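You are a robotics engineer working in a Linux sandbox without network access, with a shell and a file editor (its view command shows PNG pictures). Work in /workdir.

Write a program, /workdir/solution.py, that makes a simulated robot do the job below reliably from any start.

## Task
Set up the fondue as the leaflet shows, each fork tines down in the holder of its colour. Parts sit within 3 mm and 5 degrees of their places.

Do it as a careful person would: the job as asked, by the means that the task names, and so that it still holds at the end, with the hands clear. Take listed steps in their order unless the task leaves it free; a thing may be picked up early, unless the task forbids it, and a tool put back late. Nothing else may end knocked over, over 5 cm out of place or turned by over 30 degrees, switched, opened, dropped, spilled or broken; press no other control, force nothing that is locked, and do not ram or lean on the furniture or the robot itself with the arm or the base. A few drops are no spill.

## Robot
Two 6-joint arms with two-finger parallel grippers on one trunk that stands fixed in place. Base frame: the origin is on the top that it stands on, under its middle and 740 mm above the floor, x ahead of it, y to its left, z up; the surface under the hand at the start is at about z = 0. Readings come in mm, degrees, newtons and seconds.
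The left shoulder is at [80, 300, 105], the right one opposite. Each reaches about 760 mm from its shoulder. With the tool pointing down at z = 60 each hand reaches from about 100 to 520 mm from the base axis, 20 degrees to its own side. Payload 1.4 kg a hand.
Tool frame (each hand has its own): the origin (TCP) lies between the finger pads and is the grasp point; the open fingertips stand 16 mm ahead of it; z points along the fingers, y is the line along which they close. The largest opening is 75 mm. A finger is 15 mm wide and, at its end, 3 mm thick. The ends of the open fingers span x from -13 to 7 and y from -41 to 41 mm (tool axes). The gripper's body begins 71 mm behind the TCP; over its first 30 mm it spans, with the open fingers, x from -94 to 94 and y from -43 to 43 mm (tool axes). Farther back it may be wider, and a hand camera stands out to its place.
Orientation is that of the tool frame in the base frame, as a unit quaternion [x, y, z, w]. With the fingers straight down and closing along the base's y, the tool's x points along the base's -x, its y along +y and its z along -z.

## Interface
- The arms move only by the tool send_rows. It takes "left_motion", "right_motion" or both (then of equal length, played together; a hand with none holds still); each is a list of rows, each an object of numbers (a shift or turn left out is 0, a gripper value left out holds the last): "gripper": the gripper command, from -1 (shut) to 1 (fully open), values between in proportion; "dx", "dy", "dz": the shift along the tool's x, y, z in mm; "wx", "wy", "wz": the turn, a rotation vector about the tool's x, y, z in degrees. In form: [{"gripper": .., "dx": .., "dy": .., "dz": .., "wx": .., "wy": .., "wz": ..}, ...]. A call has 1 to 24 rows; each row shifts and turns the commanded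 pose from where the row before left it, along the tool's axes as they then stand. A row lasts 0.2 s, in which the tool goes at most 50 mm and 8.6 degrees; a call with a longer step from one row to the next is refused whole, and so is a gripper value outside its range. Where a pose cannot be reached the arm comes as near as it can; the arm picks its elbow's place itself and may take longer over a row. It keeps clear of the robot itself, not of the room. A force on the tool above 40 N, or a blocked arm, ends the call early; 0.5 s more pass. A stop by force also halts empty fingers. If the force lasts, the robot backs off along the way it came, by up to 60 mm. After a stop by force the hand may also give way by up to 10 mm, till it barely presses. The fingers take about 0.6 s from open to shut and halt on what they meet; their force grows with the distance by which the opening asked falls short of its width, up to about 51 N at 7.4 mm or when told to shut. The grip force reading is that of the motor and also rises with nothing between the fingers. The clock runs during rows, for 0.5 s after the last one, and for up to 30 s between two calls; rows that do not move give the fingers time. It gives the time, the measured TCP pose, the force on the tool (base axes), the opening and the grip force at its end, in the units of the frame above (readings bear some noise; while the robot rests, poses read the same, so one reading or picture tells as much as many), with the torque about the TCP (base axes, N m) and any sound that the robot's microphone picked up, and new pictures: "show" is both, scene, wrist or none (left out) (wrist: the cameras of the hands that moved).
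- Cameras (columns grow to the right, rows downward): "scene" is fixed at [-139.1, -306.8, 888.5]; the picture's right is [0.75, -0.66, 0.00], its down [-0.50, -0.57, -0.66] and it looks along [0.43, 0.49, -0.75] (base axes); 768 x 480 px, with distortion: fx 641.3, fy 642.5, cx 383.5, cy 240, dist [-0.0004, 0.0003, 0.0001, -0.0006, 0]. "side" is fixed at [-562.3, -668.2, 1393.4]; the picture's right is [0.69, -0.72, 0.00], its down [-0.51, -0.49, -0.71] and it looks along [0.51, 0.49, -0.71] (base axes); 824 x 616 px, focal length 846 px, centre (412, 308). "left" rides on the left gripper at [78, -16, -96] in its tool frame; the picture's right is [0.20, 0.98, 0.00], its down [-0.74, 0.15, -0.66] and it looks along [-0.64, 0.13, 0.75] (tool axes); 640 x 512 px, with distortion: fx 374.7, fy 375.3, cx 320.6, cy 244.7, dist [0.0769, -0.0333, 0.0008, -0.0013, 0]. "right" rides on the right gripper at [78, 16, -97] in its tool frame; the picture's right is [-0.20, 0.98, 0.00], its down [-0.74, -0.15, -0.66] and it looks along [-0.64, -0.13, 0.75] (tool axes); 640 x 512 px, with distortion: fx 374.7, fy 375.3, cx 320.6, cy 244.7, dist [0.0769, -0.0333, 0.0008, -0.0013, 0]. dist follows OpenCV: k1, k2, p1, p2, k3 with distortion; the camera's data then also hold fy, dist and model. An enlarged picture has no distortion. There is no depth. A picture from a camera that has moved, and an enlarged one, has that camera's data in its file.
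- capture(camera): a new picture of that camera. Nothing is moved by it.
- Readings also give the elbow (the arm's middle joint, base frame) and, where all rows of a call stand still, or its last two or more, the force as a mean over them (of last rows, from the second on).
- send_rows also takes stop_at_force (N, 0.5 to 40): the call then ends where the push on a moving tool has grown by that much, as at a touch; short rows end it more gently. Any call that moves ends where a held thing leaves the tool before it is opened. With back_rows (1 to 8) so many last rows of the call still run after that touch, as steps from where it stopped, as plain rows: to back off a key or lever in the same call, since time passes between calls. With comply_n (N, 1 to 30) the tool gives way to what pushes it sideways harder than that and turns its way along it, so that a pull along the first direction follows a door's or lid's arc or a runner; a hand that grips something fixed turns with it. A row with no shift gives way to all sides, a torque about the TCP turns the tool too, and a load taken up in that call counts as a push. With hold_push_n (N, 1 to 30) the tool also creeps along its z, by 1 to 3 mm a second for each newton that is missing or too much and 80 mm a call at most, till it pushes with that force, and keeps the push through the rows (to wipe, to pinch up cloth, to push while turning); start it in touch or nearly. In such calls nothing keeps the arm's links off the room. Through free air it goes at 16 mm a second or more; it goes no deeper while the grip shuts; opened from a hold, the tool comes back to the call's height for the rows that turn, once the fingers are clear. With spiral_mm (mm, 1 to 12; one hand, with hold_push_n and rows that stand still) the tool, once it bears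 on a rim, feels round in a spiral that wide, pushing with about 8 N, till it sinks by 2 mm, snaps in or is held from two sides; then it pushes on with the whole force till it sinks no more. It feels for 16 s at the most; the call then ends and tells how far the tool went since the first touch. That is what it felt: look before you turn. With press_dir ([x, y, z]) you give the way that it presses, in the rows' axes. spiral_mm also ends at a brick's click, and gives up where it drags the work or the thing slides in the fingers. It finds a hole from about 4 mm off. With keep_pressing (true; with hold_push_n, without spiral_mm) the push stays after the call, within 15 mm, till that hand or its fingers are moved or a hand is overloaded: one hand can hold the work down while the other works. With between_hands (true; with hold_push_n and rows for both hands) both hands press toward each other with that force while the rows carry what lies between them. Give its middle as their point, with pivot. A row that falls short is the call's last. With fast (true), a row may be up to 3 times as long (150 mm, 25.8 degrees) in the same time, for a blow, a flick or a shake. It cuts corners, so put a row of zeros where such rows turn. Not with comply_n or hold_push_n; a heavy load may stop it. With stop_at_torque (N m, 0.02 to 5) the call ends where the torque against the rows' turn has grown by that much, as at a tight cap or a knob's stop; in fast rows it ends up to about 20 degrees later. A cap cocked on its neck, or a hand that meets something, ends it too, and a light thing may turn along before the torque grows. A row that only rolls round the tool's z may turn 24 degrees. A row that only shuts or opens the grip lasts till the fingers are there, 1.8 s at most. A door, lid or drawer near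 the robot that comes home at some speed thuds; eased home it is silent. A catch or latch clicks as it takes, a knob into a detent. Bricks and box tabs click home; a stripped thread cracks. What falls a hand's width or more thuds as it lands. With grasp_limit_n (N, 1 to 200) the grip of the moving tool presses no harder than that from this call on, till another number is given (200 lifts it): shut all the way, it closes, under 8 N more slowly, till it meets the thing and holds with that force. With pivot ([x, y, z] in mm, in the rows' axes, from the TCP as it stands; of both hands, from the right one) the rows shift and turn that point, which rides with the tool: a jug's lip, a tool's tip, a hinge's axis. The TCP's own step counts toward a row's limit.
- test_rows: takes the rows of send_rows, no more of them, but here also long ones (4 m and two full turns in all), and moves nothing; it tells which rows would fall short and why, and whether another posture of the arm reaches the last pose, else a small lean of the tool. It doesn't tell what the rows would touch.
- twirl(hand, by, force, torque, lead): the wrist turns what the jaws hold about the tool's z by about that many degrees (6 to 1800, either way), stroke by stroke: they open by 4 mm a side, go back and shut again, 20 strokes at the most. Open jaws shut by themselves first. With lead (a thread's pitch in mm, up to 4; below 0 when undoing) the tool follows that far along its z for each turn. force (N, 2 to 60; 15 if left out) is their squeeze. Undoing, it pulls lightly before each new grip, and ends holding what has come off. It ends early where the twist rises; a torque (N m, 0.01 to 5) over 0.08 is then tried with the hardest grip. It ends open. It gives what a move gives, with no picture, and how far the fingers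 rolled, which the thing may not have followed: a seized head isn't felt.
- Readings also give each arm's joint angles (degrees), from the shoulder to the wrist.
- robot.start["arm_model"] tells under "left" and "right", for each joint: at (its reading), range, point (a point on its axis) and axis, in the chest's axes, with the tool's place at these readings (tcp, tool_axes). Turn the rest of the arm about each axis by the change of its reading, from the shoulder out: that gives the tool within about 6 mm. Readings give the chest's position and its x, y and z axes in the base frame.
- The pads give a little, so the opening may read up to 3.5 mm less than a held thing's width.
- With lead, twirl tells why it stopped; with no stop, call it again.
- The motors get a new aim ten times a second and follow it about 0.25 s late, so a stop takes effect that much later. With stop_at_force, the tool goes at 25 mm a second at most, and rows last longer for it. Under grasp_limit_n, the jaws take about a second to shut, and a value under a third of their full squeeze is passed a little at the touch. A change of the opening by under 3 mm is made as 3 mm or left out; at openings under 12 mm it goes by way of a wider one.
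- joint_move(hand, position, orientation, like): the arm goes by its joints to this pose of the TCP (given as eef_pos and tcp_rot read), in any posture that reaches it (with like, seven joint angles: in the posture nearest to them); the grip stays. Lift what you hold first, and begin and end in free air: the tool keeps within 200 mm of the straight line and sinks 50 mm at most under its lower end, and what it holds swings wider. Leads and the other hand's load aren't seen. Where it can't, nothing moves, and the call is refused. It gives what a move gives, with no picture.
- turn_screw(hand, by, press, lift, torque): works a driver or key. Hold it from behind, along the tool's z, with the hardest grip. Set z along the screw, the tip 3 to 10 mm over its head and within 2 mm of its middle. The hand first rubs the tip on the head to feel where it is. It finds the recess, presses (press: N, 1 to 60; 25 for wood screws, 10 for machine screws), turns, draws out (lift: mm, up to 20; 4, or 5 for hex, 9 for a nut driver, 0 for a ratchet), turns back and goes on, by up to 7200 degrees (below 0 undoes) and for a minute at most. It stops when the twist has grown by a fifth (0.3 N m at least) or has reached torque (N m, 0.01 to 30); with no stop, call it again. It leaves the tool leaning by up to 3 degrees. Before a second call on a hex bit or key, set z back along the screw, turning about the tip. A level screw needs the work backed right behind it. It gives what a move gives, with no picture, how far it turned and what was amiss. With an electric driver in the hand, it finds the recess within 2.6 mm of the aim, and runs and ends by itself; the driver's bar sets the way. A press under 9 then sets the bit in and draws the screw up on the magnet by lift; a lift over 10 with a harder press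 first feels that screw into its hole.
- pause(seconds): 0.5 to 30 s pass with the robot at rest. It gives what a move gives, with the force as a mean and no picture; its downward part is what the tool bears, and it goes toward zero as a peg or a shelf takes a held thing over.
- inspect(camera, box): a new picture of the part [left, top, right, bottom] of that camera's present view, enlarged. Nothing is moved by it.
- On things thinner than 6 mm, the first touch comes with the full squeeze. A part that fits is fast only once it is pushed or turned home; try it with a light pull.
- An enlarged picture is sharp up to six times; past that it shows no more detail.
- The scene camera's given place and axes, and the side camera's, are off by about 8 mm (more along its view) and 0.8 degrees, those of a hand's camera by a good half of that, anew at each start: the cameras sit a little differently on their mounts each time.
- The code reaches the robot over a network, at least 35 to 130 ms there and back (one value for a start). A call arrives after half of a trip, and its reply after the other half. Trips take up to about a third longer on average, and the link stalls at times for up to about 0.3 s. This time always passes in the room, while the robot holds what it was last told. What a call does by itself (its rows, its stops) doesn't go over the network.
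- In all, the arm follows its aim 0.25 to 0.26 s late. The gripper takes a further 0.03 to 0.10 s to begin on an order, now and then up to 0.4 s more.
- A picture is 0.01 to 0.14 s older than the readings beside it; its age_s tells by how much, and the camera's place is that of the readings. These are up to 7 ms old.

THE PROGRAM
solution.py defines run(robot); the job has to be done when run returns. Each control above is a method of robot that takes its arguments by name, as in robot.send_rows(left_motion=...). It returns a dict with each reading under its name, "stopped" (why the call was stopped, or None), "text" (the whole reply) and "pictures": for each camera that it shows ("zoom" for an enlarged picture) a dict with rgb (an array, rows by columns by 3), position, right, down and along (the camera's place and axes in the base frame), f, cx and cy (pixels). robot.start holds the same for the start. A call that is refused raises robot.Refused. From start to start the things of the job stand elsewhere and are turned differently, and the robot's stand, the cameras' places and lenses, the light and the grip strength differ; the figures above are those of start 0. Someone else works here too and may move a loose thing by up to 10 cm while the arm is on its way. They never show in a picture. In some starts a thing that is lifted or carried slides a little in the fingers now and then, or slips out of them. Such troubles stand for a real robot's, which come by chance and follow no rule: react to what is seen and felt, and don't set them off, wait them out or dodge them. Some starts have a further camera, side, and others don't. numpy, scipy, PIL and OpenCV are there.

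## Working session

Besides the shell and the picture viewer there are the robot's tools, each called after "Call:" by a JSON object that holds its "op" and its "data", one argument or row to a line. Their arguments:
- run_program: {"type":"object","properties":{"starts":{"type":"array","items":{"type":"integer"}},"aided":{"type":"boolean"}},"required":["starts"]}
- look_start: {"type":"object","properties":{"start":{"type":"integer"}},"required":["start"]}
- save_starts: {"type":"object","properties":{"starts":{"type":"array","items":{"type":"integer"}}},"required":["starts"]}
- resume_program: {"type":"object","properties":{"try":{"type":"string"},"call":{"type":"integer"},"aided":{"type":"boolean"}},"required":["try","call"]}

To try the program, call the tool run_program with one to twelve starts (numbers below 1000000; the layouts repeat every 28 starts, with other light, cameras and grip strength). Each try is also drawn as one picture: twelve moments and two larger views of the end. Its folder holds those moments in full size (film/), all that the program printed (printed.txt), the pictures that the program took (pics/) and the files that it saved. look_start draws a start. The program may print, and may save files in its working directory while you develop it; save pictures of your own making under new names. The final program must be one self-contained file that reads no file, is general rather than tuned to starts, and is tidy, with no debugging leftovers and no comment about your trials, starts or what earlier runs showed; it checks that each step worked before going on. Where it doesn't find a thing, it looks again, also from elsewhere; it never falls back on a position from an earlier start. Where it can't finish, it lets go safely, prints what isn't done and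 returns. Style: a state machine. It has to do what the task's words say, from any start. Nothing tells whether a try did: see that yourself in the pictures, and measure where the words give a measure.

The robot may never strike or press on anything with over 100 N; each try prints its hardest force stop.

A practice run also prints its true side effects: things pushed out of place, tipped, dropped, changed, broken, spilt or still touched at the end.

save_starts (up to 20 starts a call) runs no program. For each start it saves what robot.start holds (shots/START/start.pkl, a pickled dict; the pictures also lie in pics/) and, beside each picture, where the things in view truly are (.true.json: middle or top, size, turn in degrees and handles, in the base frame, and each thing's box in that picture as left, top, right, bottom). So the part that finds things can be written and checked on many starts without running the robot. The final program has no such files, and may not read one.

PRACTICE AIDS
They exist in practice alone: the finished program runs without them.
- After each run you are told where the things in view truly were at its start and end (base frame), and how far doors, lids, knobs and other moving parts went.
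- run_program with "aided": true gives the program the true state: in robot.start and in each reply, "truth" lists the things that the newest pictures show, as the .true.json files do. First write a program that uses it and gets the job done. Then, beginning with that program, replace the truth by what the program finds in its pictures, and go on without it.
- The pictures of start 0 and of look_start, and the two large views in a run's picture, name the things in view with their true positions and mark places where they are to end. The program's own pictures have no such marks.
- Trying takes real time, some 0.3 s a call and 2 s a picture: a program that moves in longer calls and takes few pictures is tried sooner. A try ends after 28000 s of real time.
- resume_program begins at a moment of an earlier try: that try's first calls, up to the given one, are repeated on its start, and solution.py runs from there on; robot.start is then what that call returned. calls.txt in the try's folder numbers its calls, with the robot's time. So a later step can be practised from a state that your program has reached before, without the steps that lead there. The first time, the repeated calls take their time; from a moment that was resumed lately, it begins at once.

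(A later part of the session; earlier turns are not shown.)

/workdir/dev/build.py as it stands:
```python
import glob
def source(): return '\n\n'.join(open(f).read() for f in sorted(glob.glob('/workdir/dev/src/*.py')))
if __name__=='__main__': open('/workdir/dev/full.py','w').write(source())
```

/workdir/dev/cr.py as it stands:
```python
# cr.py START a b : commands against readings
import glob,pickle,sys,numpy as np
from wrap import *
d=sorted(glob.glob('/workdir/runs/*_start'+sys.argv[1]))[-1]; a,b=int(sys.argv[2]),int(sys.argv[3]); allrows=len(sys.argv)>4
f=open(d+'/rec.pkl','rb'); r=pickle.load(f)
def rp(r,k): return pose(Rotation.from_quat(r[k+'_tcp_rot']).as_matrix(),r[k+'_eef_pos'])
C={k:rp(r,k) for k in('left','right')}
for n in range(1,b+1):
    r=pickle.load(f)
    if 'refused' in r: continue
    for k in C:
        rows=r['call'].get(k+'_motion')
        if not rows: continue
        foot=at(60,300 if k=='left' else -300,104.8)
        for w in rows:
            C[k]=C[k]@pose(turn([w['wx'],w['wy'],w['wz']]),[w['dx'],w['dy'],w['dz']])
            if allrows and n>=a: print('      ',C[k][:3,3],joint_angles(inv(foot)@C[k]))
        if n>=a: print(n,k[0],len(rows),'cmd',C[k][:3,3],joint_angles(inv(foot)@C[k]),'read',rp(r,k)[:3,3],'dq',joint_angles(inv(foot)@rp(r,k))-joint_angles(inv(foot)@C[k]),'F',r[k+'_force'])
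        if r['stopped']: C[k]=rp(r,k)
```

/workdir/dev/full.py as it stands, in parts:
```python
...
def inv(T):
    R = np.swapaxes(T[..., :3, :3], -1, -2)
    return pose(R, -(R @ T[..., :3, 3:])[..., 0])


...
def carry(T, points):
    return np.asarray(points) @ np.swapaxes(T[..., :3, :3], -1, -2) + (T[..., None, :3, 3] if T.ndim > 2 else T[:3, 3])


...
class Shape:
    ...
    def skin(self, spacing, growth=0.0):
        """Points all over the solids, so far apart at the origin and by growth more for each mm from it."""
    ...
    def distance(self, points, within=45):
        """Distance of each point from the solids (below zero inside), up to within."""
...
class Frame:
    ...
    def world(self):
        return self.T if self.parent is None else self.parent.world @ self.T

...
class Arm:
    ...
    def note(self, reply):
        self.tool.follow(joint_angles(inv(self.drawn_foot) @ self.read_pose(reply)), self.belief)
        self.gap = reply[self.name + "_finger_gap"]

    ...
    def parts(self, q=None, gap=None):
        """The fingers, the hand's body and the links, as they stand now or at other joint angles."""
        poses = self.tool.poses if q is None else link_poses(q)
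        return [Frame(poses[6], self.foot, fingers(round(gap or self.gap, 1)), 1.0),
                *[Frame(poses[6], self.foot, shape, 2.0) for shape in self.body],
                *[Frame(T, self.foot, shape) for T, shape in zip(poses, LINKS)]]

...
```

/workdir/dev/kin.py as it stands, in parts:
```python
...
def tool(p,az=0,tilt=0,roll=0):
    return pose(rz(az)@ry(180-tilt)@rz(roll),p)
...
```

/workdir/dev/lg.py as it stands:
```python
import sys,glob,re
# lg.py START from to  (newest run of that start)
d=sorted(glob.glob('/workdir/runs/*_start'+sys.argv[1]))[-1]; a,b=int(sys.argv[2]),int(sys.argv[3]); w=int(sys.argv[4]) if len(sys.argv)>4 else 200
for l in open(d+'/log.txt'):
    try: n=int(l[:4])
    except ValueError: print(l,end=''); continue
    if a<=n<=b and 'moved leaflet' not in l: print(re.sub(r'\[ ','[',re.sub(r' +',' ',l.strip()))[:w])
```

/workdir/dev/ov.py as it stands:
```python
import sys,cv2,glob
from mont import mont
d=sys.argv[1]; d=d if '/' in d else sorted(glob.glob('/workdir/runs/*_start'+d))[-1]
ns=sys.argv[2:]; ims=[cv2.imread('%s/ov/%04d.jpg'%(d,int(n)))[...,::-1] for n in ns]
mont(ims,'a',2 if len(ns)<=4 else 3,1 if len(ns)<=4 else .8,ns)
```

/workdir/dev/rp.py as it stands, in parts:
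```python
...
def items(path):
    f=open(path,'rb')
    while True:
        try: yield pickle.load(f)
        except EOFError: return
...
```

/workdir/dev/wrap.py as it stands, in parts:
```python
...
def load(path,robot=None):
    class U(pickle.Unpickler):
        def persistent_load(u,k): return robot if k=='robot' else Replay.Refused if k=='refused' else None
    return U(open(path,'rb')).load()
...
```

```bash
cd /workdir/dev; cat > nf.py <<'E'
import glob,pickle,sys
from wrap import *
from rp import items
d=sorted(glob.glob('/workdir/runs/*_start'+sys.argv[1]))[-1]; a=int(sys.argv[2])
for n,r in enumerate(items(d+'/rec.pkl')):
    if n==a: break
print([l for l in r['text'].split('\n') if not l.startswith(('left_','right_','chest','time','truth'))][:4] if len(sys.argv)>3 else '')
J=load(sorted(glob.glob(d+'/snap/*'))[1])
for arm in J.arms: arm.note(r); print(arm.name,arm.tool.read,r[arm.name+'_joint angles'])
L,R=J.arms
names='fingers palm cam l0 l1 l2 l3 l4'.split()
for a,b in((L,R),(R,L)):
  for i,p in enumerate(a.parts()):
    P=carry(p.world,p.shape.skin(5))
    for j,o in enumerate(b.parts()):
        dist=o.shape.distance(carry(inv(o.world),P),200).min()
        if dist<70 and a is L: print('L',names[i],'R',names[j],round(dist))
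E
python nf.py 304 121 t | cut -c1-600; sed -n 100,113p src/b_shapes.py
```

```text
['right hand out of reach, approached as far as the arm can: row 23 (row 23: the arm would meet the other arm; short by 6.0 mm and 3.0 degrees)', "right joints allow a turn about the tool's z of: [0.0, -40.0]"]
left [-33.8   8.1 106.1  60.7  -8.   97. ] [33.8, 8.1, 0.0, 106.3, 60.5, 98.0, -97.0]
right [ 29.4  27.4  52.1  66.1 -48.2  91.8] [29.4, 27.5, 0.0, 52.0, 66.2, 41.8, 91.6]
L l2 R fingers 39
L l3 R fingers 25
L l3 R palm 69
L l4 R fingers 40
            return np.array([(x, side * (gap / 2 + y), z) for x, y, z in points])
        hulls += [spots(*[(x, y, 16) for x in (7, -5) for y in (0, 2.5)], (7, 0, -11), (7, 7.3, -11), (-29, 0, -11), (-29, 4, -11)),
                  spots((7, 0, -11), (7, 7.3, -11), (-29, 0, -11), (-29, 4, -11), (-50, 1, -35), (-50, 9, -35),
                        *[(x, y, z) for x in (7, -72) for y, z in ((2, -48), (23.5, -50), (2, -66), (23.5, -66))])]
        lines += [spots((7, 2.58, 15), (7, 6.8, -8.6)), spots((7, 8.1, -13.2), (6.8, 23.6, -50)), spots((6.5, 0.5, 16), (6.5, 2, 16))]
        if gap > 60:
            lines += [spots((-5.8, -0.4, 14), (-41.4, 1.6, -25)), spots((5, 0, 16), (-3, 0, 16))]
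    return Shape(hulls=hulls, lines=lines)


def camera_housing(side):
    return Shape(hulls=[box((55, -16 * side - 24, -135), (104, -16 * side + 24, -80)), box((0, -30, -150), (60, 30, -105))])
```

```bash
cd /workdir/dev; sed -n 95,230p src/a_geom.py
```

```text
    return M


def both(R):
    """Turns the axes of a shift and turn."""
    return np.kron(np.eye(2), R[:3, :3])


def norm(v):
    return np.linalg.norm(v, axis=-1)


def unit(v):
    return v / np.maximum(norm(v), 1e-9)[..., None]


def angle_between(a, b):
    return np.arccos(np.clip((unit(a) * unit(b)).sum(-1), -1, 1)) / RAD


def bearing(v):
    return np.arctan2(v[..., 1], v[..., 0]) / RAD


def wrap(angle, period=360):
    return (angle + period / 2) % period - period / 2


def polar(radius, angle, z=0.0):
    return np.stack(np.broadcast_arrays(radius * np.cos(angle * RAD), radius * np.sin(angle * RAD), z), -1)


def grid(*axes):
    """All combinations of the axes' values, as one array for each axis."""
    return [values.ravel() for values in np.meshgrid(*axes, indexing="ij")]


# ---------------------------------------------------------------- shapes

def box(low, high, T=np.eye(4)):
    return carry(T, list(itertools.product(*zip(low, high))))


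class Shape:
    """A thing's solids (upright tubes and convex hulls), the edges that a camera sees on it, and its colours."""

    def __init__(self, tubes=(), hulls=(), rings=(), walls=(), lines=(), marks=(), blur=0.0):
        self.blur = blur                                        # mm by which gloss may shift an edge
        self.tubes = np.array(tubes, float).reshape(-1, 6)      # x, y, inner r, outer r, low z, high z
        self.hulls = [np.array(h, float) for h in hulls]
        self.planes = [np.unique(ConvexHull(h).equations.round(5), axis=0) for h in self.hulls]
        self.rings = list(rings)                                # x, y, r, z
        self.walls = list(walls)                                # x, y, low r, low z, high r, high z
        self.lines = [np.array(ends, float) for ends in lines]
        self.marks = [(colour, np.array(points, float).reshape(-1, 3)) for colour, points in marks]
        bounds = self.hulls + [box((x - r, y - r, a), (x + r, y + r, b)) for x, y, _, r, a, b in self.tubes]
        self.low, self.high = np.vstack(bounds).min(0), np.vstack(bounds).max(0)
        self.middle, self.radius = (self.low + self.high) / 2, norm(self.high - self.low) / 2

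    def edges(self, eye, spacing):
        """Points on the edges as seen from eye, in the shape's own frame, their tangents, and the stretch of edge that each is on."""
        points, tangents, stretches, lines = [], [], [], list(self.lines)
        for x, y, r, z in self.rings:
            angles = np.linspace(0, 360, max(8, int(2 * np.pi * r / spacing)), endpoint=False)
            points.append(polar(r, angles, z) + (x, y, 0))
            tangents.append(polar(1, angles + 90))
            stretches.append(10 * len(points) + angles // 90)
        for x, y, r0, z0, r1, z1 in self.walls:
            away, level_r = eye[:2] - (x, y), r0 + (r1 - r0) * (eye[2] - z0) / (z1 - z0)
            if norm(away) > 1.1 * abs(level_r):
                for sign in (1, -1):
                    angle = bearing(away) + sign * np.arccos(level_r / norm(away)) / RAD
                    lines.append((polar(r0, angle, z0) + (x, y, 0), polar(r1, angle, z1) + (x, y, 0)))
        for a, b in lines:
            count = max(2, int(norm(b - a) / spacing))
            points.append(a + np.outer((np.arange(count) + 0.5) / count, b - a))
            tangents.append(np.tile(unit(b - a), (count, 1)))
            stretches.append(10 * len(points) + norm(points[-1] - a) // 75)
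        return np.vstack(points), np.vstack(tangents), np.hstack(stretches)

    def skin(self, spacing, growth=0.0):
        """Points all over the solids, so far apart at the origin and by growth more for each mm from it."""
        dense = list(self.hulls)
        for x, y, inner, outer, low, high in self.tubes:
            r, z, angle = grid([outer, inner], np.r_[low, high, low:high:spacing / 2], np.arange(0, 360, 4.0))
            dense.append(polar(r, angle, z) + (x, y, 0))
        a, b = grid(np.linspace(0, 1, 17), np.linspace(0, 1, 17))
        shares = np.c_[a, b, 1 - a - b][a + b <= 1]
        shares = shares[np.argsort(shares.min(1), kind="stable")]
        dense += [(shares @ h[ConvexHull(h).simplices]).swapaxes(0, 1).reshape(-1, 3) for h in self.hulls]
        dense, kept = np.vstack(dense), []
        while len(dense):
            kept.append(dense[0])
            dense = dense[norm(dense - dense[0]) > spacing + growth * norm(dense[0])]
        return np.array(kept)

    def surface(self):
        return self.skin(min(9, self.radius / 7) if self.radius < 100 else 16)

    def hides(self, points, eye, grow):
        """Which points the solids, grown by so much, hide from eye."""
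        ray = eye - points
        ray[np.abs(ray) < 1e-6] = 1e-6
        hidden = np.zeros(len(points), bool)
        if len(self.tubes):
            x, y, inner, outer, low, high = self.tubes.T[:, :, None]
            px, py = points[:, 0] - x, points[:, 1] - y
            a = ray[:, 0] ** 2 + ray[:, 1] ** 2
            b, c = px * ray[:, 0] + py * ray[:, 1], px ** 2 + py ** 2
            root = np.sqrt(np.maximum(b * b - a * (c - (outer + grow) ** 2), 0))
            ends = (low - grow - points[:, 2]) / ray[:, 2], (high + grow - points[:, 2]) / ray[:, 2]
            t0 = np.maximum(np.maximum((-b - root) / a, np.minimum(*ends)), 0)
            t1 = np.minimum(np.minimum((-b + root) / a, np.maximum(*ends)), 1)
            widest = np.maximum(a * t0 * t0 + 2 * b * t0, a * t1 * t1 + 2 * b * t1) + c
            hidden |= ((t1 > t0) & (widest > np.maximum(inner - grow, 0) ** 2)).any(0)
        for planes in self.planes:
            slope = ray @ planes[:, :3].T
            t = (grow - points @ planes[:, :3].T - planes[:, 3]) / np.where(slope == 0, 1e-9, slope)
            hidden |= np.where(slope < 0, t, 0).max(1).clip(0) < np.where(slope >= 0, t, 1).min(1).clip(None, 1)
        return hidden

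    def distance(self, points, within=45):
        """Distance of each point from the solids (below zero inside), up to within."""
        result = np.full(points.shape[:-1], float(within))
        near = ((points > self.low - within) & (points < self.high + within)).all(-1)
        points, nearest = points[near], result[near]
        for x, y, inner, outer, low, high in self.tubes:
            r = np.hypot(points[:, 0] - x, points[:, 1] - y)
            across = np.maximum(r - outer, inner - r) if inner else r - outer
            along = np.maximum(points[:, 2] - high, low - points[:, 2])
            nearest = np.minimum(nearest, np.hypot(across.clip(0), along.clip(0)) + np.maximum(across, along).clip(None, 0))
        for planes in self.planes:
            nearest = np.minimum(nearest, (planes[:, :3] @ points.T + planes[:, 3:]).max(0))
        result[near] = nearest
        return result
```

```bash
cd /workdir/dev; python lg.py 304 225 292 170 | grep -v outlook
```

```text
225 354 look r gap 26.1 pot 229/0.97 [0.3 -0.8 -0.4 0.1 0. -0.1]; err [-11.5 6.9 -0.3] tilt 0.2/0
226 356 app r z 46 err [0.2 -0.4 -1.7 0. -0. -0.2] trim [2.1 1.8 -3.7 0.1 -0.1 -0.2] F [-0.7 -0.5 3.1]
227 357 app r z 46 err [0.5 -0.1 1.1 0. -0. -0.2] trim [2.5 1.7 -2.9 0.1 -0.1 -0.3] F [1.5 -0.2 2.2]
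228 357 app r z 46 err [-0.5 -0.1 0.8 -0. 0.2 -0. ] trim [2.2 1.6 -2.4 0.1 -0. -0.3] F [-9.9 -2.9 -0.8]
230 358 look r gap 26.1 pot 256/0.93 [0. -0.1 -0.4 -0.1 0.1 0.2]; err [-11.3 6.7 -0.2] tilt 0.1/0
231 360 app r z 43 err [-1.5 -0.4 -0.7 -0. 0.2 0.3] trim [1.4 1.4 -3.4 0.1 -0. -0.1] F [-3.7 -0.9 1. ]
232 361 app r z 43 err [-2. -0.7 -0.9 -0.1 0.3 0.2] trim [0. 0.9 -4. 0. 0.1 -0. ] F [-10.5 -4.1 -0.5]
233 362 app r z 43 err [0.7 0.3 3.5 0.2 -0.3 0.2] trim [0.5 1. -1.5 0.1 -0. 0.1] F [5.9 1.7 2.1]
234 363 app r z 43 err [2. 0.7 4.8 0.2 -0.5 0.2] trim [1.8 1.5 1.8 0.2 -0.3 0.2] F [8.7 2.7 -0.5]
235 364 moved fondue pot [602.0, -53.0, 28.0] -> [598.0, -53.0, 28.0] tilt 0 yaw -86.0
235 364 grasped True gap 5.1
238 368 look r gap 5.1 pot 241/0.79 [1.8 -0.3 0.9 0.5 -0.8 -1.3]; err [-6.6 6.4 0.8] tilt 1.9/2
238 368 PLACE pot
238 368 put right pot at [368.3 183.9 78.1] q [56.8 38.2 58.8 48.8 18.8 35.7]
243 391 look r gap 5.1 !slate 9/0.89; pot 238/0.86 [-3.3 -1.6 0.2 -0.3 0.5 0.3]; err [-11.7 4.6 -0.2] tilt 1.0/1; vg 0.95
247 398 RESPUN pot 2 keyed -3.4 7.0
247 398 look l gap 9.3 z1.9 d250 e46 slate 157/0.92; pot 354/0.90 [-0.4 0.3 -0.4 0.2 -0.3 2.3]; err [-12.6 4.6 0.2] tilt 1.0/1; serr [-12.6 5.1 0.3]; vg 0.48
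248 400 app r z 100 err [0.8 -0.8 1.3 0.4 0. -0.8] trim [0.2 -0.8 0.7 0.2 0. -0.4] F [-5.7 -12. -12.5]
249 401 app r z 96 err [3. 3.4 6.7 1.3 -0.7 -0.5] trim [1.9 1. 5. 0.8 -0.3 -0.6] F [6.3 10.7 -1.4]
250 402 app r z 92 err [1.2 1.4 4.6 0.7 -0.5 0. ] trim [2.5 1.7 7.9 1.2 -0.5 -0.6] F [8.6 13.1 -2.6]
252 403 look l gap 9.3 z1.9 d272 e50 slate 183/0.92; pot 371/0.89 [-0.9 -0.5 -1.4 -0.2 0.1 0.5]; err [-12.7 4.9 0.8] tilt 0.7/1; serr [-12.5 5.1 0.3]; vg 0.41
253 403 look r gap 5.1 !slate 19/0.95; pot 240/0.82 [0.1 -0.2 0.3 -0. 0. -0. ]; err [-12.7 4.9 -0.1] tilt 0.7/1; vg 0.39
254 405 app r z 88 err [0.2 -0.1 -0.3 0.5 -0.4 -0.1] trim [2.5 1.4 7.5 1.4 -0.7 -0.7] F [0. -0.3 -9.1]
255 406 app r z 83 err [1. 2.1 2.8 0.8 -0.5 0.1] trim [2.8 2.1 8.5 1.6 -0.9 -0.6] F [8.9 13.9 -2.6]
256 407 app r z 78 err [-0.4 -1.3 -2.1 0.1 -0. 0. ] trim [2.7 1.5 7.6 1.7 -0.9 -0.6] F [7. 10. -2.4]
257 408 app r z 78 err [-0.8 -1.3 -0.6 -0.1 0.2 0.1] trim [2.3 0.7 7.3 1.6 -0.8 -0.6] F [8.2 12.3 -1.9]
258 408 app r z 78 err [-0.3 -0.8 -0.9 -0.4 0.3 0.1] trim [2.2 0.3 6.7 1.4 -0.6 -0.5] F [6.4 9.6 -3.4]
259 409 app r z 78 err [-1.3 -2.3 -4.5 -0.7 0.6 0. ] trim [1.6 -1. 3.8 1. -0.3 -0.5] F [-5.6 -9.9 -11.1]
261 410 look l gap 9.3 z2.0 d275 e50 slate 187/0.94; pot 366/0.89 [0.2 0.2 0.7 0.2 -0.1 0.2]; err [-12.8 4.7 0.3] tilt 1.1/1; serr [-12.5 5. 0.3]; vg 0.39
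262 410 look r gap 5.1 slate 20/0.95; pot 240/0.85 [0.1 -0.1 -0.1 -0.1 0.1 0. ]; err [-12.8 4.6 0.3] tilt 1.1/1; serr [-12.5 5. 0.3]; vg 0.37
262 410 SETBACK place Setback the pot is not in its seat
262 410 RECOVER pot
265 415 PLACE pot
266 418 put right pot at [368.3 183.9 78.3] q [57.3 39. 57.7 49.8 20.9 38.8]
269 420 look r gap 5.1 !slate 15/0.93; pot 242/0.85 [0.1 -0.1 -0.1 -0. 0.1 0. ]; err [-12.4 4.3 0.4] tilt 0.3/0; vg 0.73
272 426 look l gap 9.3 z1.7 d228 e43 slate 211/0.87; pot 363/0.95 [-0.2 -0.5 -0.5 -0.1 0.1 0.6]; err [-12.5 4.4 0.3] tilt 0.3/0; serr [-12.4 4.9 0.3]; vg 0.41
273 427 app r z 100 err [4.2 3. 3. 1.2 -0.6 -0.9] trim [2.3 1.5 1.6 0.6 -0.3 -0.4] F [-5.3 -11.4 -11.8]
274 428 app r z 96 err [2.5 1.7 3.3 1. -0.5 -0.4] trim [3.7 2.3 3.6 1.1 -0.6 -0.6] F [4.6 7.1 -1.9]
275 429 app r z 92 err [0.4 -0.8 2.9 0.5 -0.3 -0.3] trim [3.7 1.5 5.4 1.4 -0.7 -0.8] F [6.4 10.7 -1.3]
277 430 look l gap 9.3 z1.7 d241 e46 slate 234/0.86; pot 372/0.93 [-0.5 0.4 -0.5 0. -0.1 0.3]; err [-12. 4.7 0.2] tilt 0.3/0; serr [-12.4 4.9 0.2]; vg 0.37
278 430 look r gap 5.1 !slate 18/0.94; pot 242/0.83 [0.1 -0. 0.1 -0. 0. 0. ]; err [-12. 4.8 0.2] tilt 0.4/0; vg 0.36
279 432 app r z 88 err [-0.2 -0.1 2.9 0.4 -0.2 -0.1] trim [3.4 1.3 7.4 1.5 -0.8 -0.8] F [8.1 14.7 -1.4]
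280 433 app r z 83 err [-0.1 0.7 1.3 0.3 -0.2 0.2] trim [3.4 1.5 7.8 1.6 -0.9 -0.8] F [7.3 12.8 -2. ]
281 434 app r z 78 err [-0.7 -0.1 -0.6 0. -0.1 0.4] trim [3.1 1.5 7.6 1.6 -0.9 -0.7] F [7.1 12.9 -0.2]
282 434 app r z 78 err [-1.1 -0.3 -0.8 -0.1 -0. 0.4] trim [2.5 1.4 7.1 1.6 -0.9 -0.5] F [8. 13. -1.8]
283 435 app r z 78 err [-2. -1.4 -2.3 -0.7 0.4 0.4] trim [1.4 0.7 5.7 1.2 -0.7 -0.3] F [-4.9 -7.4 -10.3]
284 436 app r z 78 err [-2.2 -1.9 -4.2 -0.8 0.5 0.2] trim [0.1 -0.4 3.1 0.9 -0.5 -0.2] F [-3.3 -5.5 -8. ]
286 437 look l gap 9.3 z1.8 d247 e47 slate 243/0.85; pot 364/0.95 [-1.4 0.1 0.3 0. 0. 0.2]; err [-12. 4.2 0. ] tilt 0.9/1; serr [-12.3 4.9 0.2]; vg 0.37
287 437 look r gap 5.1 slate 24/1.00; pot 241/0.82 [0.5 0.1 -0. -0. -0. -0. ]; err [-11.9 4.2 0.8] tilt 0.8/1; serr [-12.3 5. 0.2]; vg 0.35
287 437 SETBACK place Setback the pot is not in its seat
287 437 RECOVER pot
290 442 PLACE pot
291 444 put right pot at [368.4 183.9 78.3] q [57.4 39.2 57.3 50.4 21.4 39.7]
```

```bash
cd /workdir/dev; for s in 303 324 326 334; do echo == $s; grep "MISFIT pot\|release.*\|moved fondue pot" ../runs/020_start$s/log.txt | awk '/MISFIT pot/{f=1} {a[NR]=$0} END{for(i=1;i<=NR;i++) if(a[i]~/MISFIT pot/ || a[i+1]~/MISFIT pot/ && a[i]!~/MISFIT/ || a[i]~/moved/) print a[i]}' | cut -c1-190 | tr -s ' '; done
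```

```text
== 303
 254 359 release: off goal [ 0.9 0.8 0.2 0.1 -0.4 0.1] TRUE [-2. 0. 0.1] tilt 0
 258 364 MISFIT pot 0.58 [ 0.5 0.8 -0. -0.2 -0.1 179.9] abs [-1.5 0.9 -0.2] TRUE [-2. 1. 0.1] tilt 0
 262 372 MISFIT pot 0.60 [ 0.5 0.9 0.1 -0.1 -0.2 179.6] abs [-1.5 0.9 -0.1] TRUE [-2. 1. 0.1] tilt 0
 313 434 release: off goal [ 0.7 -0.1 0.1 -0. -0.2 0.1] TRUE [-1. 0. 0.1] tilt 0
 318 438 MISFIT pot 0.29 [ 0.4 -0.5 0.2 -0.1 -0.1 -179.1] abs [-0.1 0.9 -0.1] TRUE [-1. 0. 0.1] tilt 0
 318 438 MISFIT pot 0.29 [ 0.4 -0.5 0.2 -0.1 -0.1 -179.1] abs [-0.1 0.9 -0.1] TRUE [-1. 0. 0.1] tilt 0
 358 493 release: off goal [ 0.6 -0.2 -0.1 0.1 -0. 0.2] TRUE [0. 0. 0.] tilt 0
 366 507 MISFIT pot 0.31 [ 0.3 -0. 0.1 -0.1 -0.1 -179.6] abs [-0.5 0.7 -0.2] TRUE [-1. 0. 0.1] tilt 0
 366 507 MISFIT pot 0.31 [ 0.3 -0. 0.1 -0.1 -0.1 -179.6] abs [-0.5 0.7 -0.2] TRUE [-1. 0. 0.1] tilt 0
 434 601 release: off goal [ 0.8 -0.4 0.3 -0.1 -0.3 0. ] TRUE [0. 1. 1.4] tilt 0
 439 606 MISFIT pot 0.24 [ 0.3 -0.4 -0. -0.2 -0.2 -179.8] abs [-0.1 0.6 -0.3] TRUE [-1. 0. 0.1] tilt 0
 439 606 MISFIT pot 0.24 [ 0.3 -0.4 -0. -0.2 -0.2 -179.8] abs [-0.1 0.6 -0.3] TRUE [-1. 0. 0.1] tilt 0
 726 973 release: off goal [ 0.8 -1.1 0.4 1.5 -1.4 0.1] TRUE [ 3. -2. 0.] tilt 2
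 744 1007 MISFIT pot 0.44 [ 0.7 -0.3 -0.6 -0.5 -0.5 180. ] abs [-0.1 1. -0.8] TRUE [0. 0. 0.1] tilt 0
 744 1007 MISFIT pot 0.44 [ 0.7 -0.3 -0.6 -0.5 -0.5 180. ] abs [-0.1 1. -0.8] TRUE [0. 0. 0.1] tilt 0
== 324
 268 326 release: off goal [ 1.7 0.3 1.2 -0.1 -1.1 0.2] TRUE [-1. 1. 1.1] tilt 1
 273 330 MISFIT pot 0.71 [ 1.7 0.5 0.3 0.2 0. -178.6] abs [-0.1 2.1 0.4] TRUE [-1. 2. 0.1] tilt 0
 273 330 MISFIT pot 0.71 [ 1.7 0.5 0.3 0.2 0. -178.6] abs [-0.1 2.1 0.4] TRUE [-1. 2. 0.1] tilt 0
 327 386 release: off goal [ 0.3 -0.6 0.4 -0. -0.4 -0. ] TRUE [1. 0. 0.1] tilt 0
 331 391 MISFIT pot 0.46 [ -0.1 -1. 0.2 0.2 -0.1 -179.1] abs [1.3 0.2 0.4] TRUE [1. 0. 0.1] tilt 0
 331 391 MISFIT pot 0.46 [ -0.1 -1. 0.2 0.2 -0.1 -179.1] abs [1.3 0.2 0.4] TRUE [1. 0. 0.1] tilt 0
 417 496 release: off goal [ 0.8 -0.7 0.6 -0.4 -0.4 -0.2] TRUE [1. 0. 0.] tilt 0
 425 508 MISFIT pot 0.44 [ -0.1 -1. 0.1 -0. -0. -179.8] abs [1.3 0.3 0.1] TRUE [1. 0. 0.1] tilt 0
 425 508 MISFIT pot 0.44 [ -0.1 -1. 0.1 -0. -0. -179.8] abs [1.3 0.3 0.1] TRUE [1. 0. 0.1] tilt 0
 471 566 release: off goal [ 0.1 -0.3 0.7 -0.1 -0.2 -0. ] TRUE [1. 0. 1.4] tilt 0
 476 570 MISFIT pot 0.40 [ -0.1 -0.9 0.1 -0.1 -0. -179.9] abs [1.1 0.3 0.1] TRUE [1. 0. 0.1] tilt 0
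 476 570 MISFIT pot 0.40 [ -0.1 -0.9 0.1 -0.1 -0. -179.9] abs [1.1 0.3 0.1] TRUE [1. 0. 0.1] tilt 0
 711 864 release: off goal [ 0.5 -0.6 0.2 1.8 -1.1 -0.2] TRUE [ 3. -2. 0.] tilt 2
 725 888 MISFIT pot 0.54 [ -0.2 -1. -1.2 -1. -1.1 179.7] abs [ 1.3 0.6 -0.4] TRUE [1. 0. 0.1] tilt 0
 725 888 MISFIT pot 0.54 [ -0.2 -1. -1.2 -1. -1.1 179.7] abs [ 1.3 0.6 -0.4] TRUE [1. 0. 0.1] tilt 0
== 326
 252 354 release: off goal [ 0.9 0.7 0.6 -0.3 -0.7 0.1] TRUE [ 0.8 -0.8 0.1] tilt 0
 260 368 MISFIT pot 0.34 [ 0.4 0.8 -0.4 0.1 0.1 1.3] abs [ 0.5 -0.5 -0.3] TRUE [ 0.8 -0.8 0.1] tilt 0
 260 368 MISFIT pot 0.34 [ 0.4 0.8 -0.4 0.1 0.1 1.3] abs [ 0.5 -0.5 -0.3] TRUE [ 0.8 -0.8 0.1] tilt 0
 303 419 release: off goal [ 1.1 0.4 0.7 -0.1 -0.5 0.1] TRUE [ 0.8 -0.8 0. ] tilt 0
 311 430 MISFIT pot 0.38 [ 0.3 0.9 -0.1 0.1 0.1 1.9] abs [ 0.6 -0.3 -0. ] TRUE [ 0.8 -0.8 0.1] tilt 0
 311 430 MISFIT pot 0.38 [ 0.3 0.9 -0.1 0.1 0.1 1.9] abs [ 0.6 -0.3 -0. ] TRUE [ 0.8 -0.8 0.1] tilt 0
 355 484 release: off goal [ 0.8 -0.4 0.4 -0.1 -0.3 -0.2] TRUE [-0.2 -0.9 1.4] tilt 1
 360 488 MISFIT pot 0.36 [ 0.5 0.7 -0.1 0.1 0. 1.8] abs [ 0.4 -0.6 -0. ] TRUE [ 0.8 -0.8 0.1] tilt 0
 360 488 MISFIT pot 0.36 [ 0.5 0.7 -0.1 0.1 0. 1.8] abs [ 0.4 -0.6 -0. ] TRUE [ 0.8 -0.8 0.1] tilt 0
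 652 895 moved fondue pot [337.0, 223.0, 106.0] -> [334.0, 218.0, 106.0] tilt 0 yaw -85.0
 670 930 MISFIT pot 1.27 [-2.3 -3. -0. -0.3 -1. -1.1] abs [-3.3 1.3 0.2] TRUE [-3.6 1.5 0.1] tilt 0
 670 930 MISFIT pot 1.27 [-2.3 -3. -0. -0.3 -1. -1.1] abs [-3.3 1.3 0.2] TRUE [-3.6 1.5 0.1] tilt 0
 785 1078 release: off goal [ 0.6 -0.1 0.4 -0.1 -0.4 0.1] TRUE [-1.1 -1.1 1.1] tilt 1
 789 1083 MISFIT pot 0.39 [ 0.9 -0.5 -0. -0.1 -0.1 0.8] abs [-0.4 -1.1 -0.1] TRUE [-1.1 -1.1 0.1] tilt 0
 789 1083 MISFIT pot 0.39 [ 0.9 -0.5 -0. -0.1 -0.1 0.8] abs [-0.4 -1.1 -0.1] TRUE [-1.1 -1.1 0.1] tilt 0
 824 1125 release: off goal [ 0.9 -0.4 0.4 0. -0.4 0.1] TRUE [-1.1 -1.1 0. ] tilt 0
 832 1138 MISFIT pot 0.36 [ 0.8 -0.4 0.1 -0.1 -0. 1.1] abs [-0.3 -1. -0. ] TRUE [-1.1 -1.1 0.1] tilt 0
 832 1138 MISFIT pot 0.36 [ 0.8 -0.4 0.1 -0.1 -0. 1.1] abs [-0.3 -1. -0. ] TRUE [-1.1 -1.1 0.1] tilt 0
 882 1216 release: off goal [ 0.8 0.1 0.4 -0.2 -0.2 0.2] TRUE [-0. -1.9 1.4] tilt 0
 887 1220 MISFIT pot 0.48 [ 1.1 -0.7 -0. -0. 0. 0.6] abs [-0.8 -1.2 -0. ] TRUE [-1.1 -1.1 0.1] tilt 0
 887 1220 MISFIT pot 0.48 [ 1.1 -0.7 -0. -0. 0. 0.6] abs [-0.8 -1.2 -0. ] TRUE [-1.1 -1.1 0.1] tilt 0
 898 1243 MISFIT pot 0.46 [ 1.3 -0.5 -0.3 0. -0.3 1.3] abs [-0.6 -1.1 -0.1] TRUE [-1.1 -1.1 0.1] tilt 0
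 898 1243 MISFIT pot 0.46 [ 1.3 -0.5 -0.3 0. -0.3 1.3] abs [-0.6 -1.1 -0.1] TRUE [-1.1 -1.1 0.1] tilt 0
== 334
 237 303 release: off goal [ 0.5 0.6 2.4 0.5 -0.4 0.3] TRUE [ 0.3 -1.3 0.1] tilt 0
 242 308 MISFIT pot 0.71 [ -0.1 -2. 0.2 -0. 0.2 -179.9] abs [-0.1 -2.1 0.5] TRUE [ 0.3 -1.3 0.1] tilt 0
 242 308 MISFIT pot 0.71 [ -0.1 -2. 0.2 -0. 0.2 -179.9] abs [-0.1 -2.1 0.5] TRUE [ 0.3 -1.3 0.1] tilt 0
 279 352 release: off goal [ 0.8 -0.3 0.4 -0.1 -0.3 -0.2] TRUE [ 1. -0. 0.1] tilt 0
 283 356 MISFIT pot 0.22 [ 0.5 -0.4 0. 0.3 0.1 -179.1] abs [ 0.1 -0.2 0.2] TRUE [ 1. -0. 0.1] tilt 0
 283 356 MISFIT pot 0.22 [ 0.5 -0.4 0. 0.3 0.1 -179.1] abs [ 0.1 -0.2 0.2] TRUE [ 1. -0. 0.1] tilt 0
 363 471 release: off goal [ 0.6 -0.1 0.6 -0.3 -0.3 0.2] TRUE [ 1. -0. 0.] tilt 0
 367 475 MISFIT pot 0.45 [ 0.7 -0.5 -0.3 0.2 0. -177.7] abs [ 0.4 -0.3 -0.3] TRUE [ 1. -0. 0.1] tilt 0
 367 475 MISFIT pot 0.45 [ 0.7 -0.5 -0.3 0.2 0. -177.7] abs [ 0.4 -0.3 -0.3] TRUE [ 1. -0. 0.1] tilt 0
 400 514 release: off goal [ 0.7 -0.1 0.2 -0.1 -0.1 -0.1] TRUE [ 1. -0. 1.4] tilt 0
 408 526 MISFIT pot 0.31 [ 0.8 -0.3 -0.4 0.2 -0.1 -178.5] abs [ 0.5 -0. -0.4] TRUE [ 1. -0. 0.1] tilt 0
 408 526 MISFIT pot 0.31 [ 0.8 -0.3 -0.4 0.2 -0.1 -178.5] abs [ 0.5 -0. -0.4] TRUE [ 1. -0. 0.1] tilt 0
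 739 963 release: off goal [-0.7 0.8 0.4 -1.8 -0.3 -0.3] TRUE [-1.1 3.3 0. ] tilt 2
 756 1008 MISFIT pot 0.44 [ 1.1 -0.3 -0. 0.9 -0. -177.8] abs [ 0.7 -0. -0.3] TRUE [ 1. -0. 0.1] tilt 0
 756 1008 MISFIT pot 0.44 [ 1.1 -0.3 -0. 0.9 -0. -177.8] abs [ 0.7 -0. -0.3] TRUE [ 1. -0. 0.1] tilt 0
```

```bash
cd /workdir/dev; python lg.py 326 618 668 150 | grep -v outlook | cut -c1-150; python - <<'E'
from wrap import *
from rp import items
last=None
for n,r in enumerate(items('/workdir/runs/020_start326/rec.pkl')):
    if 590<n<670:
        t=[t for t in r.get('truth') or [] if t['name']=='fondue pot']
        if t and (t[0]['centre'],t[0]['yaw'])!=last: last=t[0]['centre'],t[0]['yaw']; print(n,last)
        if t: prev=n
        if t: print(n,end=' ')
E
```

```text
618 845 app r z 17 err [-0.5 0.5 -1. -0.1 0. 0. ] trim [2.2 -0.4 -1.8 -0.6 -0.4 -0.5] F [-1.2 -0.5 3.1]
619 846 app r z 17 err [-0.2 0.3 0.8 -0. -0. 0.1] trim [2. -0.2 -1.3 -0.6 -0.4 -0.5] F [0.7 -0.8 1.3]
620 848 grasped True gap 10.5
623 851 look r gap 10.5 white 78/0.86 [0.2 -0. -1. -0.3 -0. 0.5]; err [8.9 3.1 0.4] tilt 86.6/86
623 851 PLACE white fork
623 851 put right white fork at [303.2 339. 14.4] q [75.4 50.5 63.5 -5.8 27.1 9.6]
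629 874 look r gap 10.5 white 75/0.95 [-0.9 -1.3 0.8 -0.5 0.4 -0. ]; err [5.3 2.9 0.9] tilt 1.4/1; vg 5.03
630 875 app r z 83 err [3.1 0. 1.5 -0.1 -1.1 -0.5] trim [1.1 0.1 1. -0. -0.5 -0.2] F [1.1 4. 2.1]
631 876 app r z 79 err [1.7 -1.3 -0.6 -0.4 -0.5 -0.1] trim [1.8 -0.4 0.6 -0.2 -0.8 -0.3] F [1. 2.6 2.5]
632 876 app r z 75 err [0.5 0. 1.8 0.1 -0.1 -0.2] trim [2.1 -0.5 1.8 -0.2 -0.8 -0.4] F [1.8 5.2 2.6]
634 878 look r gap 10.5 white 74/0.96 [-0.1 -0.2 -0.2 0. -0. -0.1]; err [5.4 2.7 0.4] tilt 0.2/1; vg 4.64
635 879 app r z 71 err [0.2 -0.4 -2.9 -0.1 0.1 -0.1] trim [2.3 -0.6 -0.2 -0.2 -0.8 -0.5] F [0.8 3.4 2.8]
636 880 app r z 66 err [0.2 -0.8 -1.4 -0.1 0.1 -0.2] trim [2.5 -0.9 -0.7 -0.3 -0.7 -0.5] F [-0.5 -0.3 2.2]
637 881 app r z 61 err [-3.2 -4.6 -6.6 -1.3 0.9 0.2] trim [1.7 -2. -3.3 -0.6 -0.5 -0.5] F [1.3 6. 5. ]
638 882 app r z 56 err [-4.4 -3.2 -5.5 -1.2 0.9 0.4] trim [0.4 -2.7 -5.4 -1. -0.2 -0.4] F [-0.1 1.4 2. ]
639 882 app r z 51 err [-4. 0.7 -0.8 -0.4 0.5 0.5] trim [-0.9 -2.3 -5.7 -1.1 -0.1 -0.2] F [-0.8 -2.4 1.8]
640 884 app r z 42 err [-1.1 1.8 -1.5 0.1 0.3 0.3] trim [-1.1 -1.6 -6.3 -1. -0. -0.1] F [0.4 -0.2 2.6]
641 884 app r z 33 err [-0.2 0.6 7.5 0.3 -0. 0.1] trim [-1.2 -1.5 -3.3 -1. -0. -0.1] F [4.7 12.6 -0.1]
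642 885 app r z 24 err [-0.2 0.4 1.3 0.1 0. 0.1] trim [-1.3 -1.4 -2.8 -0.9 -0. -0.1] F [2. 7.8 0.4]
643 886 app r z 15 err [0.6 -0.2 -3.2 0. 0. 0. ] trim [-1. -1.5 -4.1 -0.9 0. -0.1] F [0.3 0.4 2.8]
644 887 app r z 14 err [0.8 -0.3 -0.2 -0. 0. 0. ] trim [-0.7 -1.6 -4.2 -1. 0. -0.1] F [-2.5 -8. 0.3]
645 888 app r z 14 err [1.1 -0.4 -0. -0. -0. 0. ] trim [0.1 -1.8 -4.2 -1. -0. -0.1] F [-2.7 -8.6 -0.5]
646 889 app r z 14 err [1.3 -0.5 -0. -0. -0. -0. ] trim [1. -2.2 -4.2 -1. -0. -0.1] F [-1.9 -5.5 0.7]
647 889 app r z 14 err [-0.6 0.4 -0. 0.1 -0.1 0.2] trim [0.5 -2. -4.3 -0.9 -0.1 0. ] F [-0.4 -1.5 2.1]
649 890 look r gap 10.5 slate 200/0.85; white 62/0.89 [-0.7 -0.8 -0.1 -0.2 0.3 -0.4]; err [5.6 2.2 0.2] tilt 1.2/2; serr [7.9 2.7 0.1]; vg 4.86
650 892 release: off goal [-1. -2.2 0.3 1.2 -0.3 -0. ] TRUE [-3.9 -0.1 0. ] tilt 2
652 895 moved fondue pot [337.0, 223.0, 106.0] -> [334.0, 218.0, 106.0] tilt 0 yaw -85.0
652 895 moved splash guard [337.0, 222.0, 139.0] -> [334.0, 218.0, 139.0] tilt 0 yaw -57.0
652 895 moved fondue lid [337.0, 222.0, 161.0] -> [334.0, 218.0, 161.0] tilt 0 yaw 21.0
654 896 look r gap 24.3 slate 237/0.81; !pot 44/0.39; !splas 39/0.21; white 64/0.81 [-0.4 0.1 -0.4 1. 1. 0. ]; err [8.8 0.6 -0.1] tilt 2.1/3; serr [10
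654 896 CHECK white fork
659 908 look r gap 10.3 z1.7 d313 e56 slate 86/0.94; !pot 39/0.54; white 109/0.94 [2. 2. 0.1 0.8 -0.9 -0.1]; err [8.8 1.8 0.2] tilt 3.0/3; serr [9.8 1
659 908 MISFIT white fork 0.59 [0.7 -0. -0.2 2.1 -2.1 74.9] abs [0.1 -0.7 -0.2] TRUE [-4.8 -1.2 0. ] tilt 3
659 908 MISFIT white fork 0.59 [0.7 -0. -0.2 2.1 -2.1 74.9] abs [0.1 -0.7 -0.2] TRUE [-4.8 -1.2 0. ] tilt 3
659 908 REVIEW white fork
664 920 look l gap 9.5 z1.6 d309 e84 slate 405/0.94; white 78/0.78 [-0.4 0.1 0.4 0.2 0.1 0. ]; err [6.8 2.3 1. ] tilt 3.2/3; serr [8.2 2.1 0.9]; vg 1.
667 925 look l gap 9.5 z1.8 d334 e75 slate 318/0.86; !pot 29/0.00; yello 94/0.96 [-0.4 -0.1 0. -0.1 0.1 0. ]; err [7.5 2.7 0.6] tilt 2.1/2; serr [8.2 
591 ([337.0, 223.0, 106.0], -98.0)
591 592 593 594 595 596 597 598 599 600 601 602 603 604 605 606 607 608 609 610 611 612 613 614 615 616 617 618 619 620 621 622 623 624 625 626 627 628 629 630 631 632 633 634 635 636 637 638 639 640 641 642 643 644 645 646 647 648 649 650 651 652 ([334.0, 218.0, 106.0], -85.0)
652 653 654 655 ([334.0, 219.0, 106.0], -83.0)
655 656 657 658 659 660 661 662 663 664 665 666 667 668 669 
```

```bash
cd /workdir/dev; cat > nc.py <<'E'
# nc.py START SNAPPREFIX arm a b thing : model clearance of arm parts to a thing at calls a..b
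import glob,pickle,sys
from wrap import *
from rp import items
d=sorted(glob.glob('/workdir/runs/*_start'+sys.argv[1]))[-1]; a,b=int(sys.argv[4]),int(sys.argv[5])
J=load(sorted(glob.glob(d+'/snap/'+sys.argv[2]+'*'))[0]); arm=J.arms[sys.argv[3]=='r']; th=[t for t in J.things if t.name.startswith(sys.argv[6])][0]
names='fingers palm cam l0 l1 l2 l3 l4'.split()
for n,r in enumerate(items(d+'/rec.pkl')):
    if n>b: break
    if n>=a and 'left_force' in r:
        arm.note(r); P=carry(th.world,th.shape.skin(3)); out=[]
        for nm,p in zip(names,arm.parts()):
            L=carry(inv(p.world),P); D=p.shape.distance(L,100)
            if D.min()<50: out.append('%s %.0f at %s'%(nm,D.min(),L[D.argmin()].round()))
        print(n,arm.tool.world[:3,3],out,'F',r[arm.name+'_force'])
E
python nc.py 326 0623 r 645 653 pot; python cr.py 326 650 652 | cut -c1-200; python ov.py 326 649 654
```

```text
645 [294.1 326.3 122.7] ['fingers 13 at [ 13. -42. -67.]', 'palm 5 at [ 12. -48. -63.]', 'cam 24 at [ 16. -53. -81.]', 'l4 42 at [ 66. -38.  92.]'] F [-2.7, -8.6, -0.5]
646 [293.5 326.5 122.7] ['fingers 14 at [ 13. -43. -66.]', 'palm 5 at [ 12. -48. -62.]', 'cam 25 at [ 16. -53. -80.]', 'l4 43 at [ 65. -37.  95.]'] F [-1.9, -5.5, 0.7]
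647 [294.7 326.2 122.8] ['fingers 13 at [ 13. -42. -67.]', 'palm 5 at [ 12. -47. -63.]', 'cam 24 at [ 16. -52. -81.]', 'l4 42 at [ 65. -36.  94.]'] F [-0.4, -1.5, 2.1]
648 [295.  326.2 122.7] ['fingers 13 at [ 13. -41. -67.]', 'palm 5 at [ 12. -47. -63.]', 'cam 24 at [ 16. -52. -81.]', 'l4 42 at [ 65. -36.  94.]'] F [-0.3, -0.5, 2.4]
650 [295.4 326.4 122.2] ['fingers 13 at [ 12. -41. -68.]', 'palm 4 at [ 11. -47. -64.]', 'cam 23 at [ 15. -52. -82.]', 'l4 41 at [ 64. -36.  93.]'] F [-2.0, -0.6, 1.3]
651 [296.1 325.9 121.4] ['fingers 5 at [ 12. -40. -68.]', 'palm 4 at [ 11. -46. -64.]', 'cam 23 at [ 15. -51. -82.]', 'l4 40 at [ 64. -37.  90.]'] F [-2.0, -5.6, 0.3]
652 [285.7 296.8 114.7] ['fingers -4 at [ -1. -28. -42.]', 'palm 1 at [  5. -44. -65.]', 'cam 40 at [  5. -44. -65.]', 'l4 41 at [ 55. -36. 102.]'] F [3.1, 12.0, -1.2]
653 [285.6 296.9 114.9] ['fingers -4 at [ -1. -28. -42.]', 'palm 1 at [  4. -44. -65.]', 'cam 40 at [  4. -44. -65.]', 'l4 41 at [ 55. -36. 102.]'] F [3.0, 11.5, -0.4]
650 r 1 cmd [300.9 319.6 113.3] [75.3 48.4 67.7 -7.3 29.4  9. ] read [301.3 320.4 117.1] dq [-0.1 -0.5  1.2 -2.2 -0.2 -0.3] F [-2.0, -0.6, 1.3]
651 r 4 cmd [300.9 319.6 113.3] [75.3 48.4 67.7 -7.3 29.4  9. ] read [301.9 319.9 116.2] dq [-0.1 -0.5  1.2 -2.  -0.3 -0.3] F [-2.0, -5.6, 0.3]
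652 r 6 cmd [288.6 289.1 111.4] [ 75.7  40.6  82.  -13.9  29.6   9. ] read [288.6 292.1 109.6] dq [-0.1  0.4  0.3 -1.5 -1.  -0.2] F [3.1, 12.0, -1.2]
```

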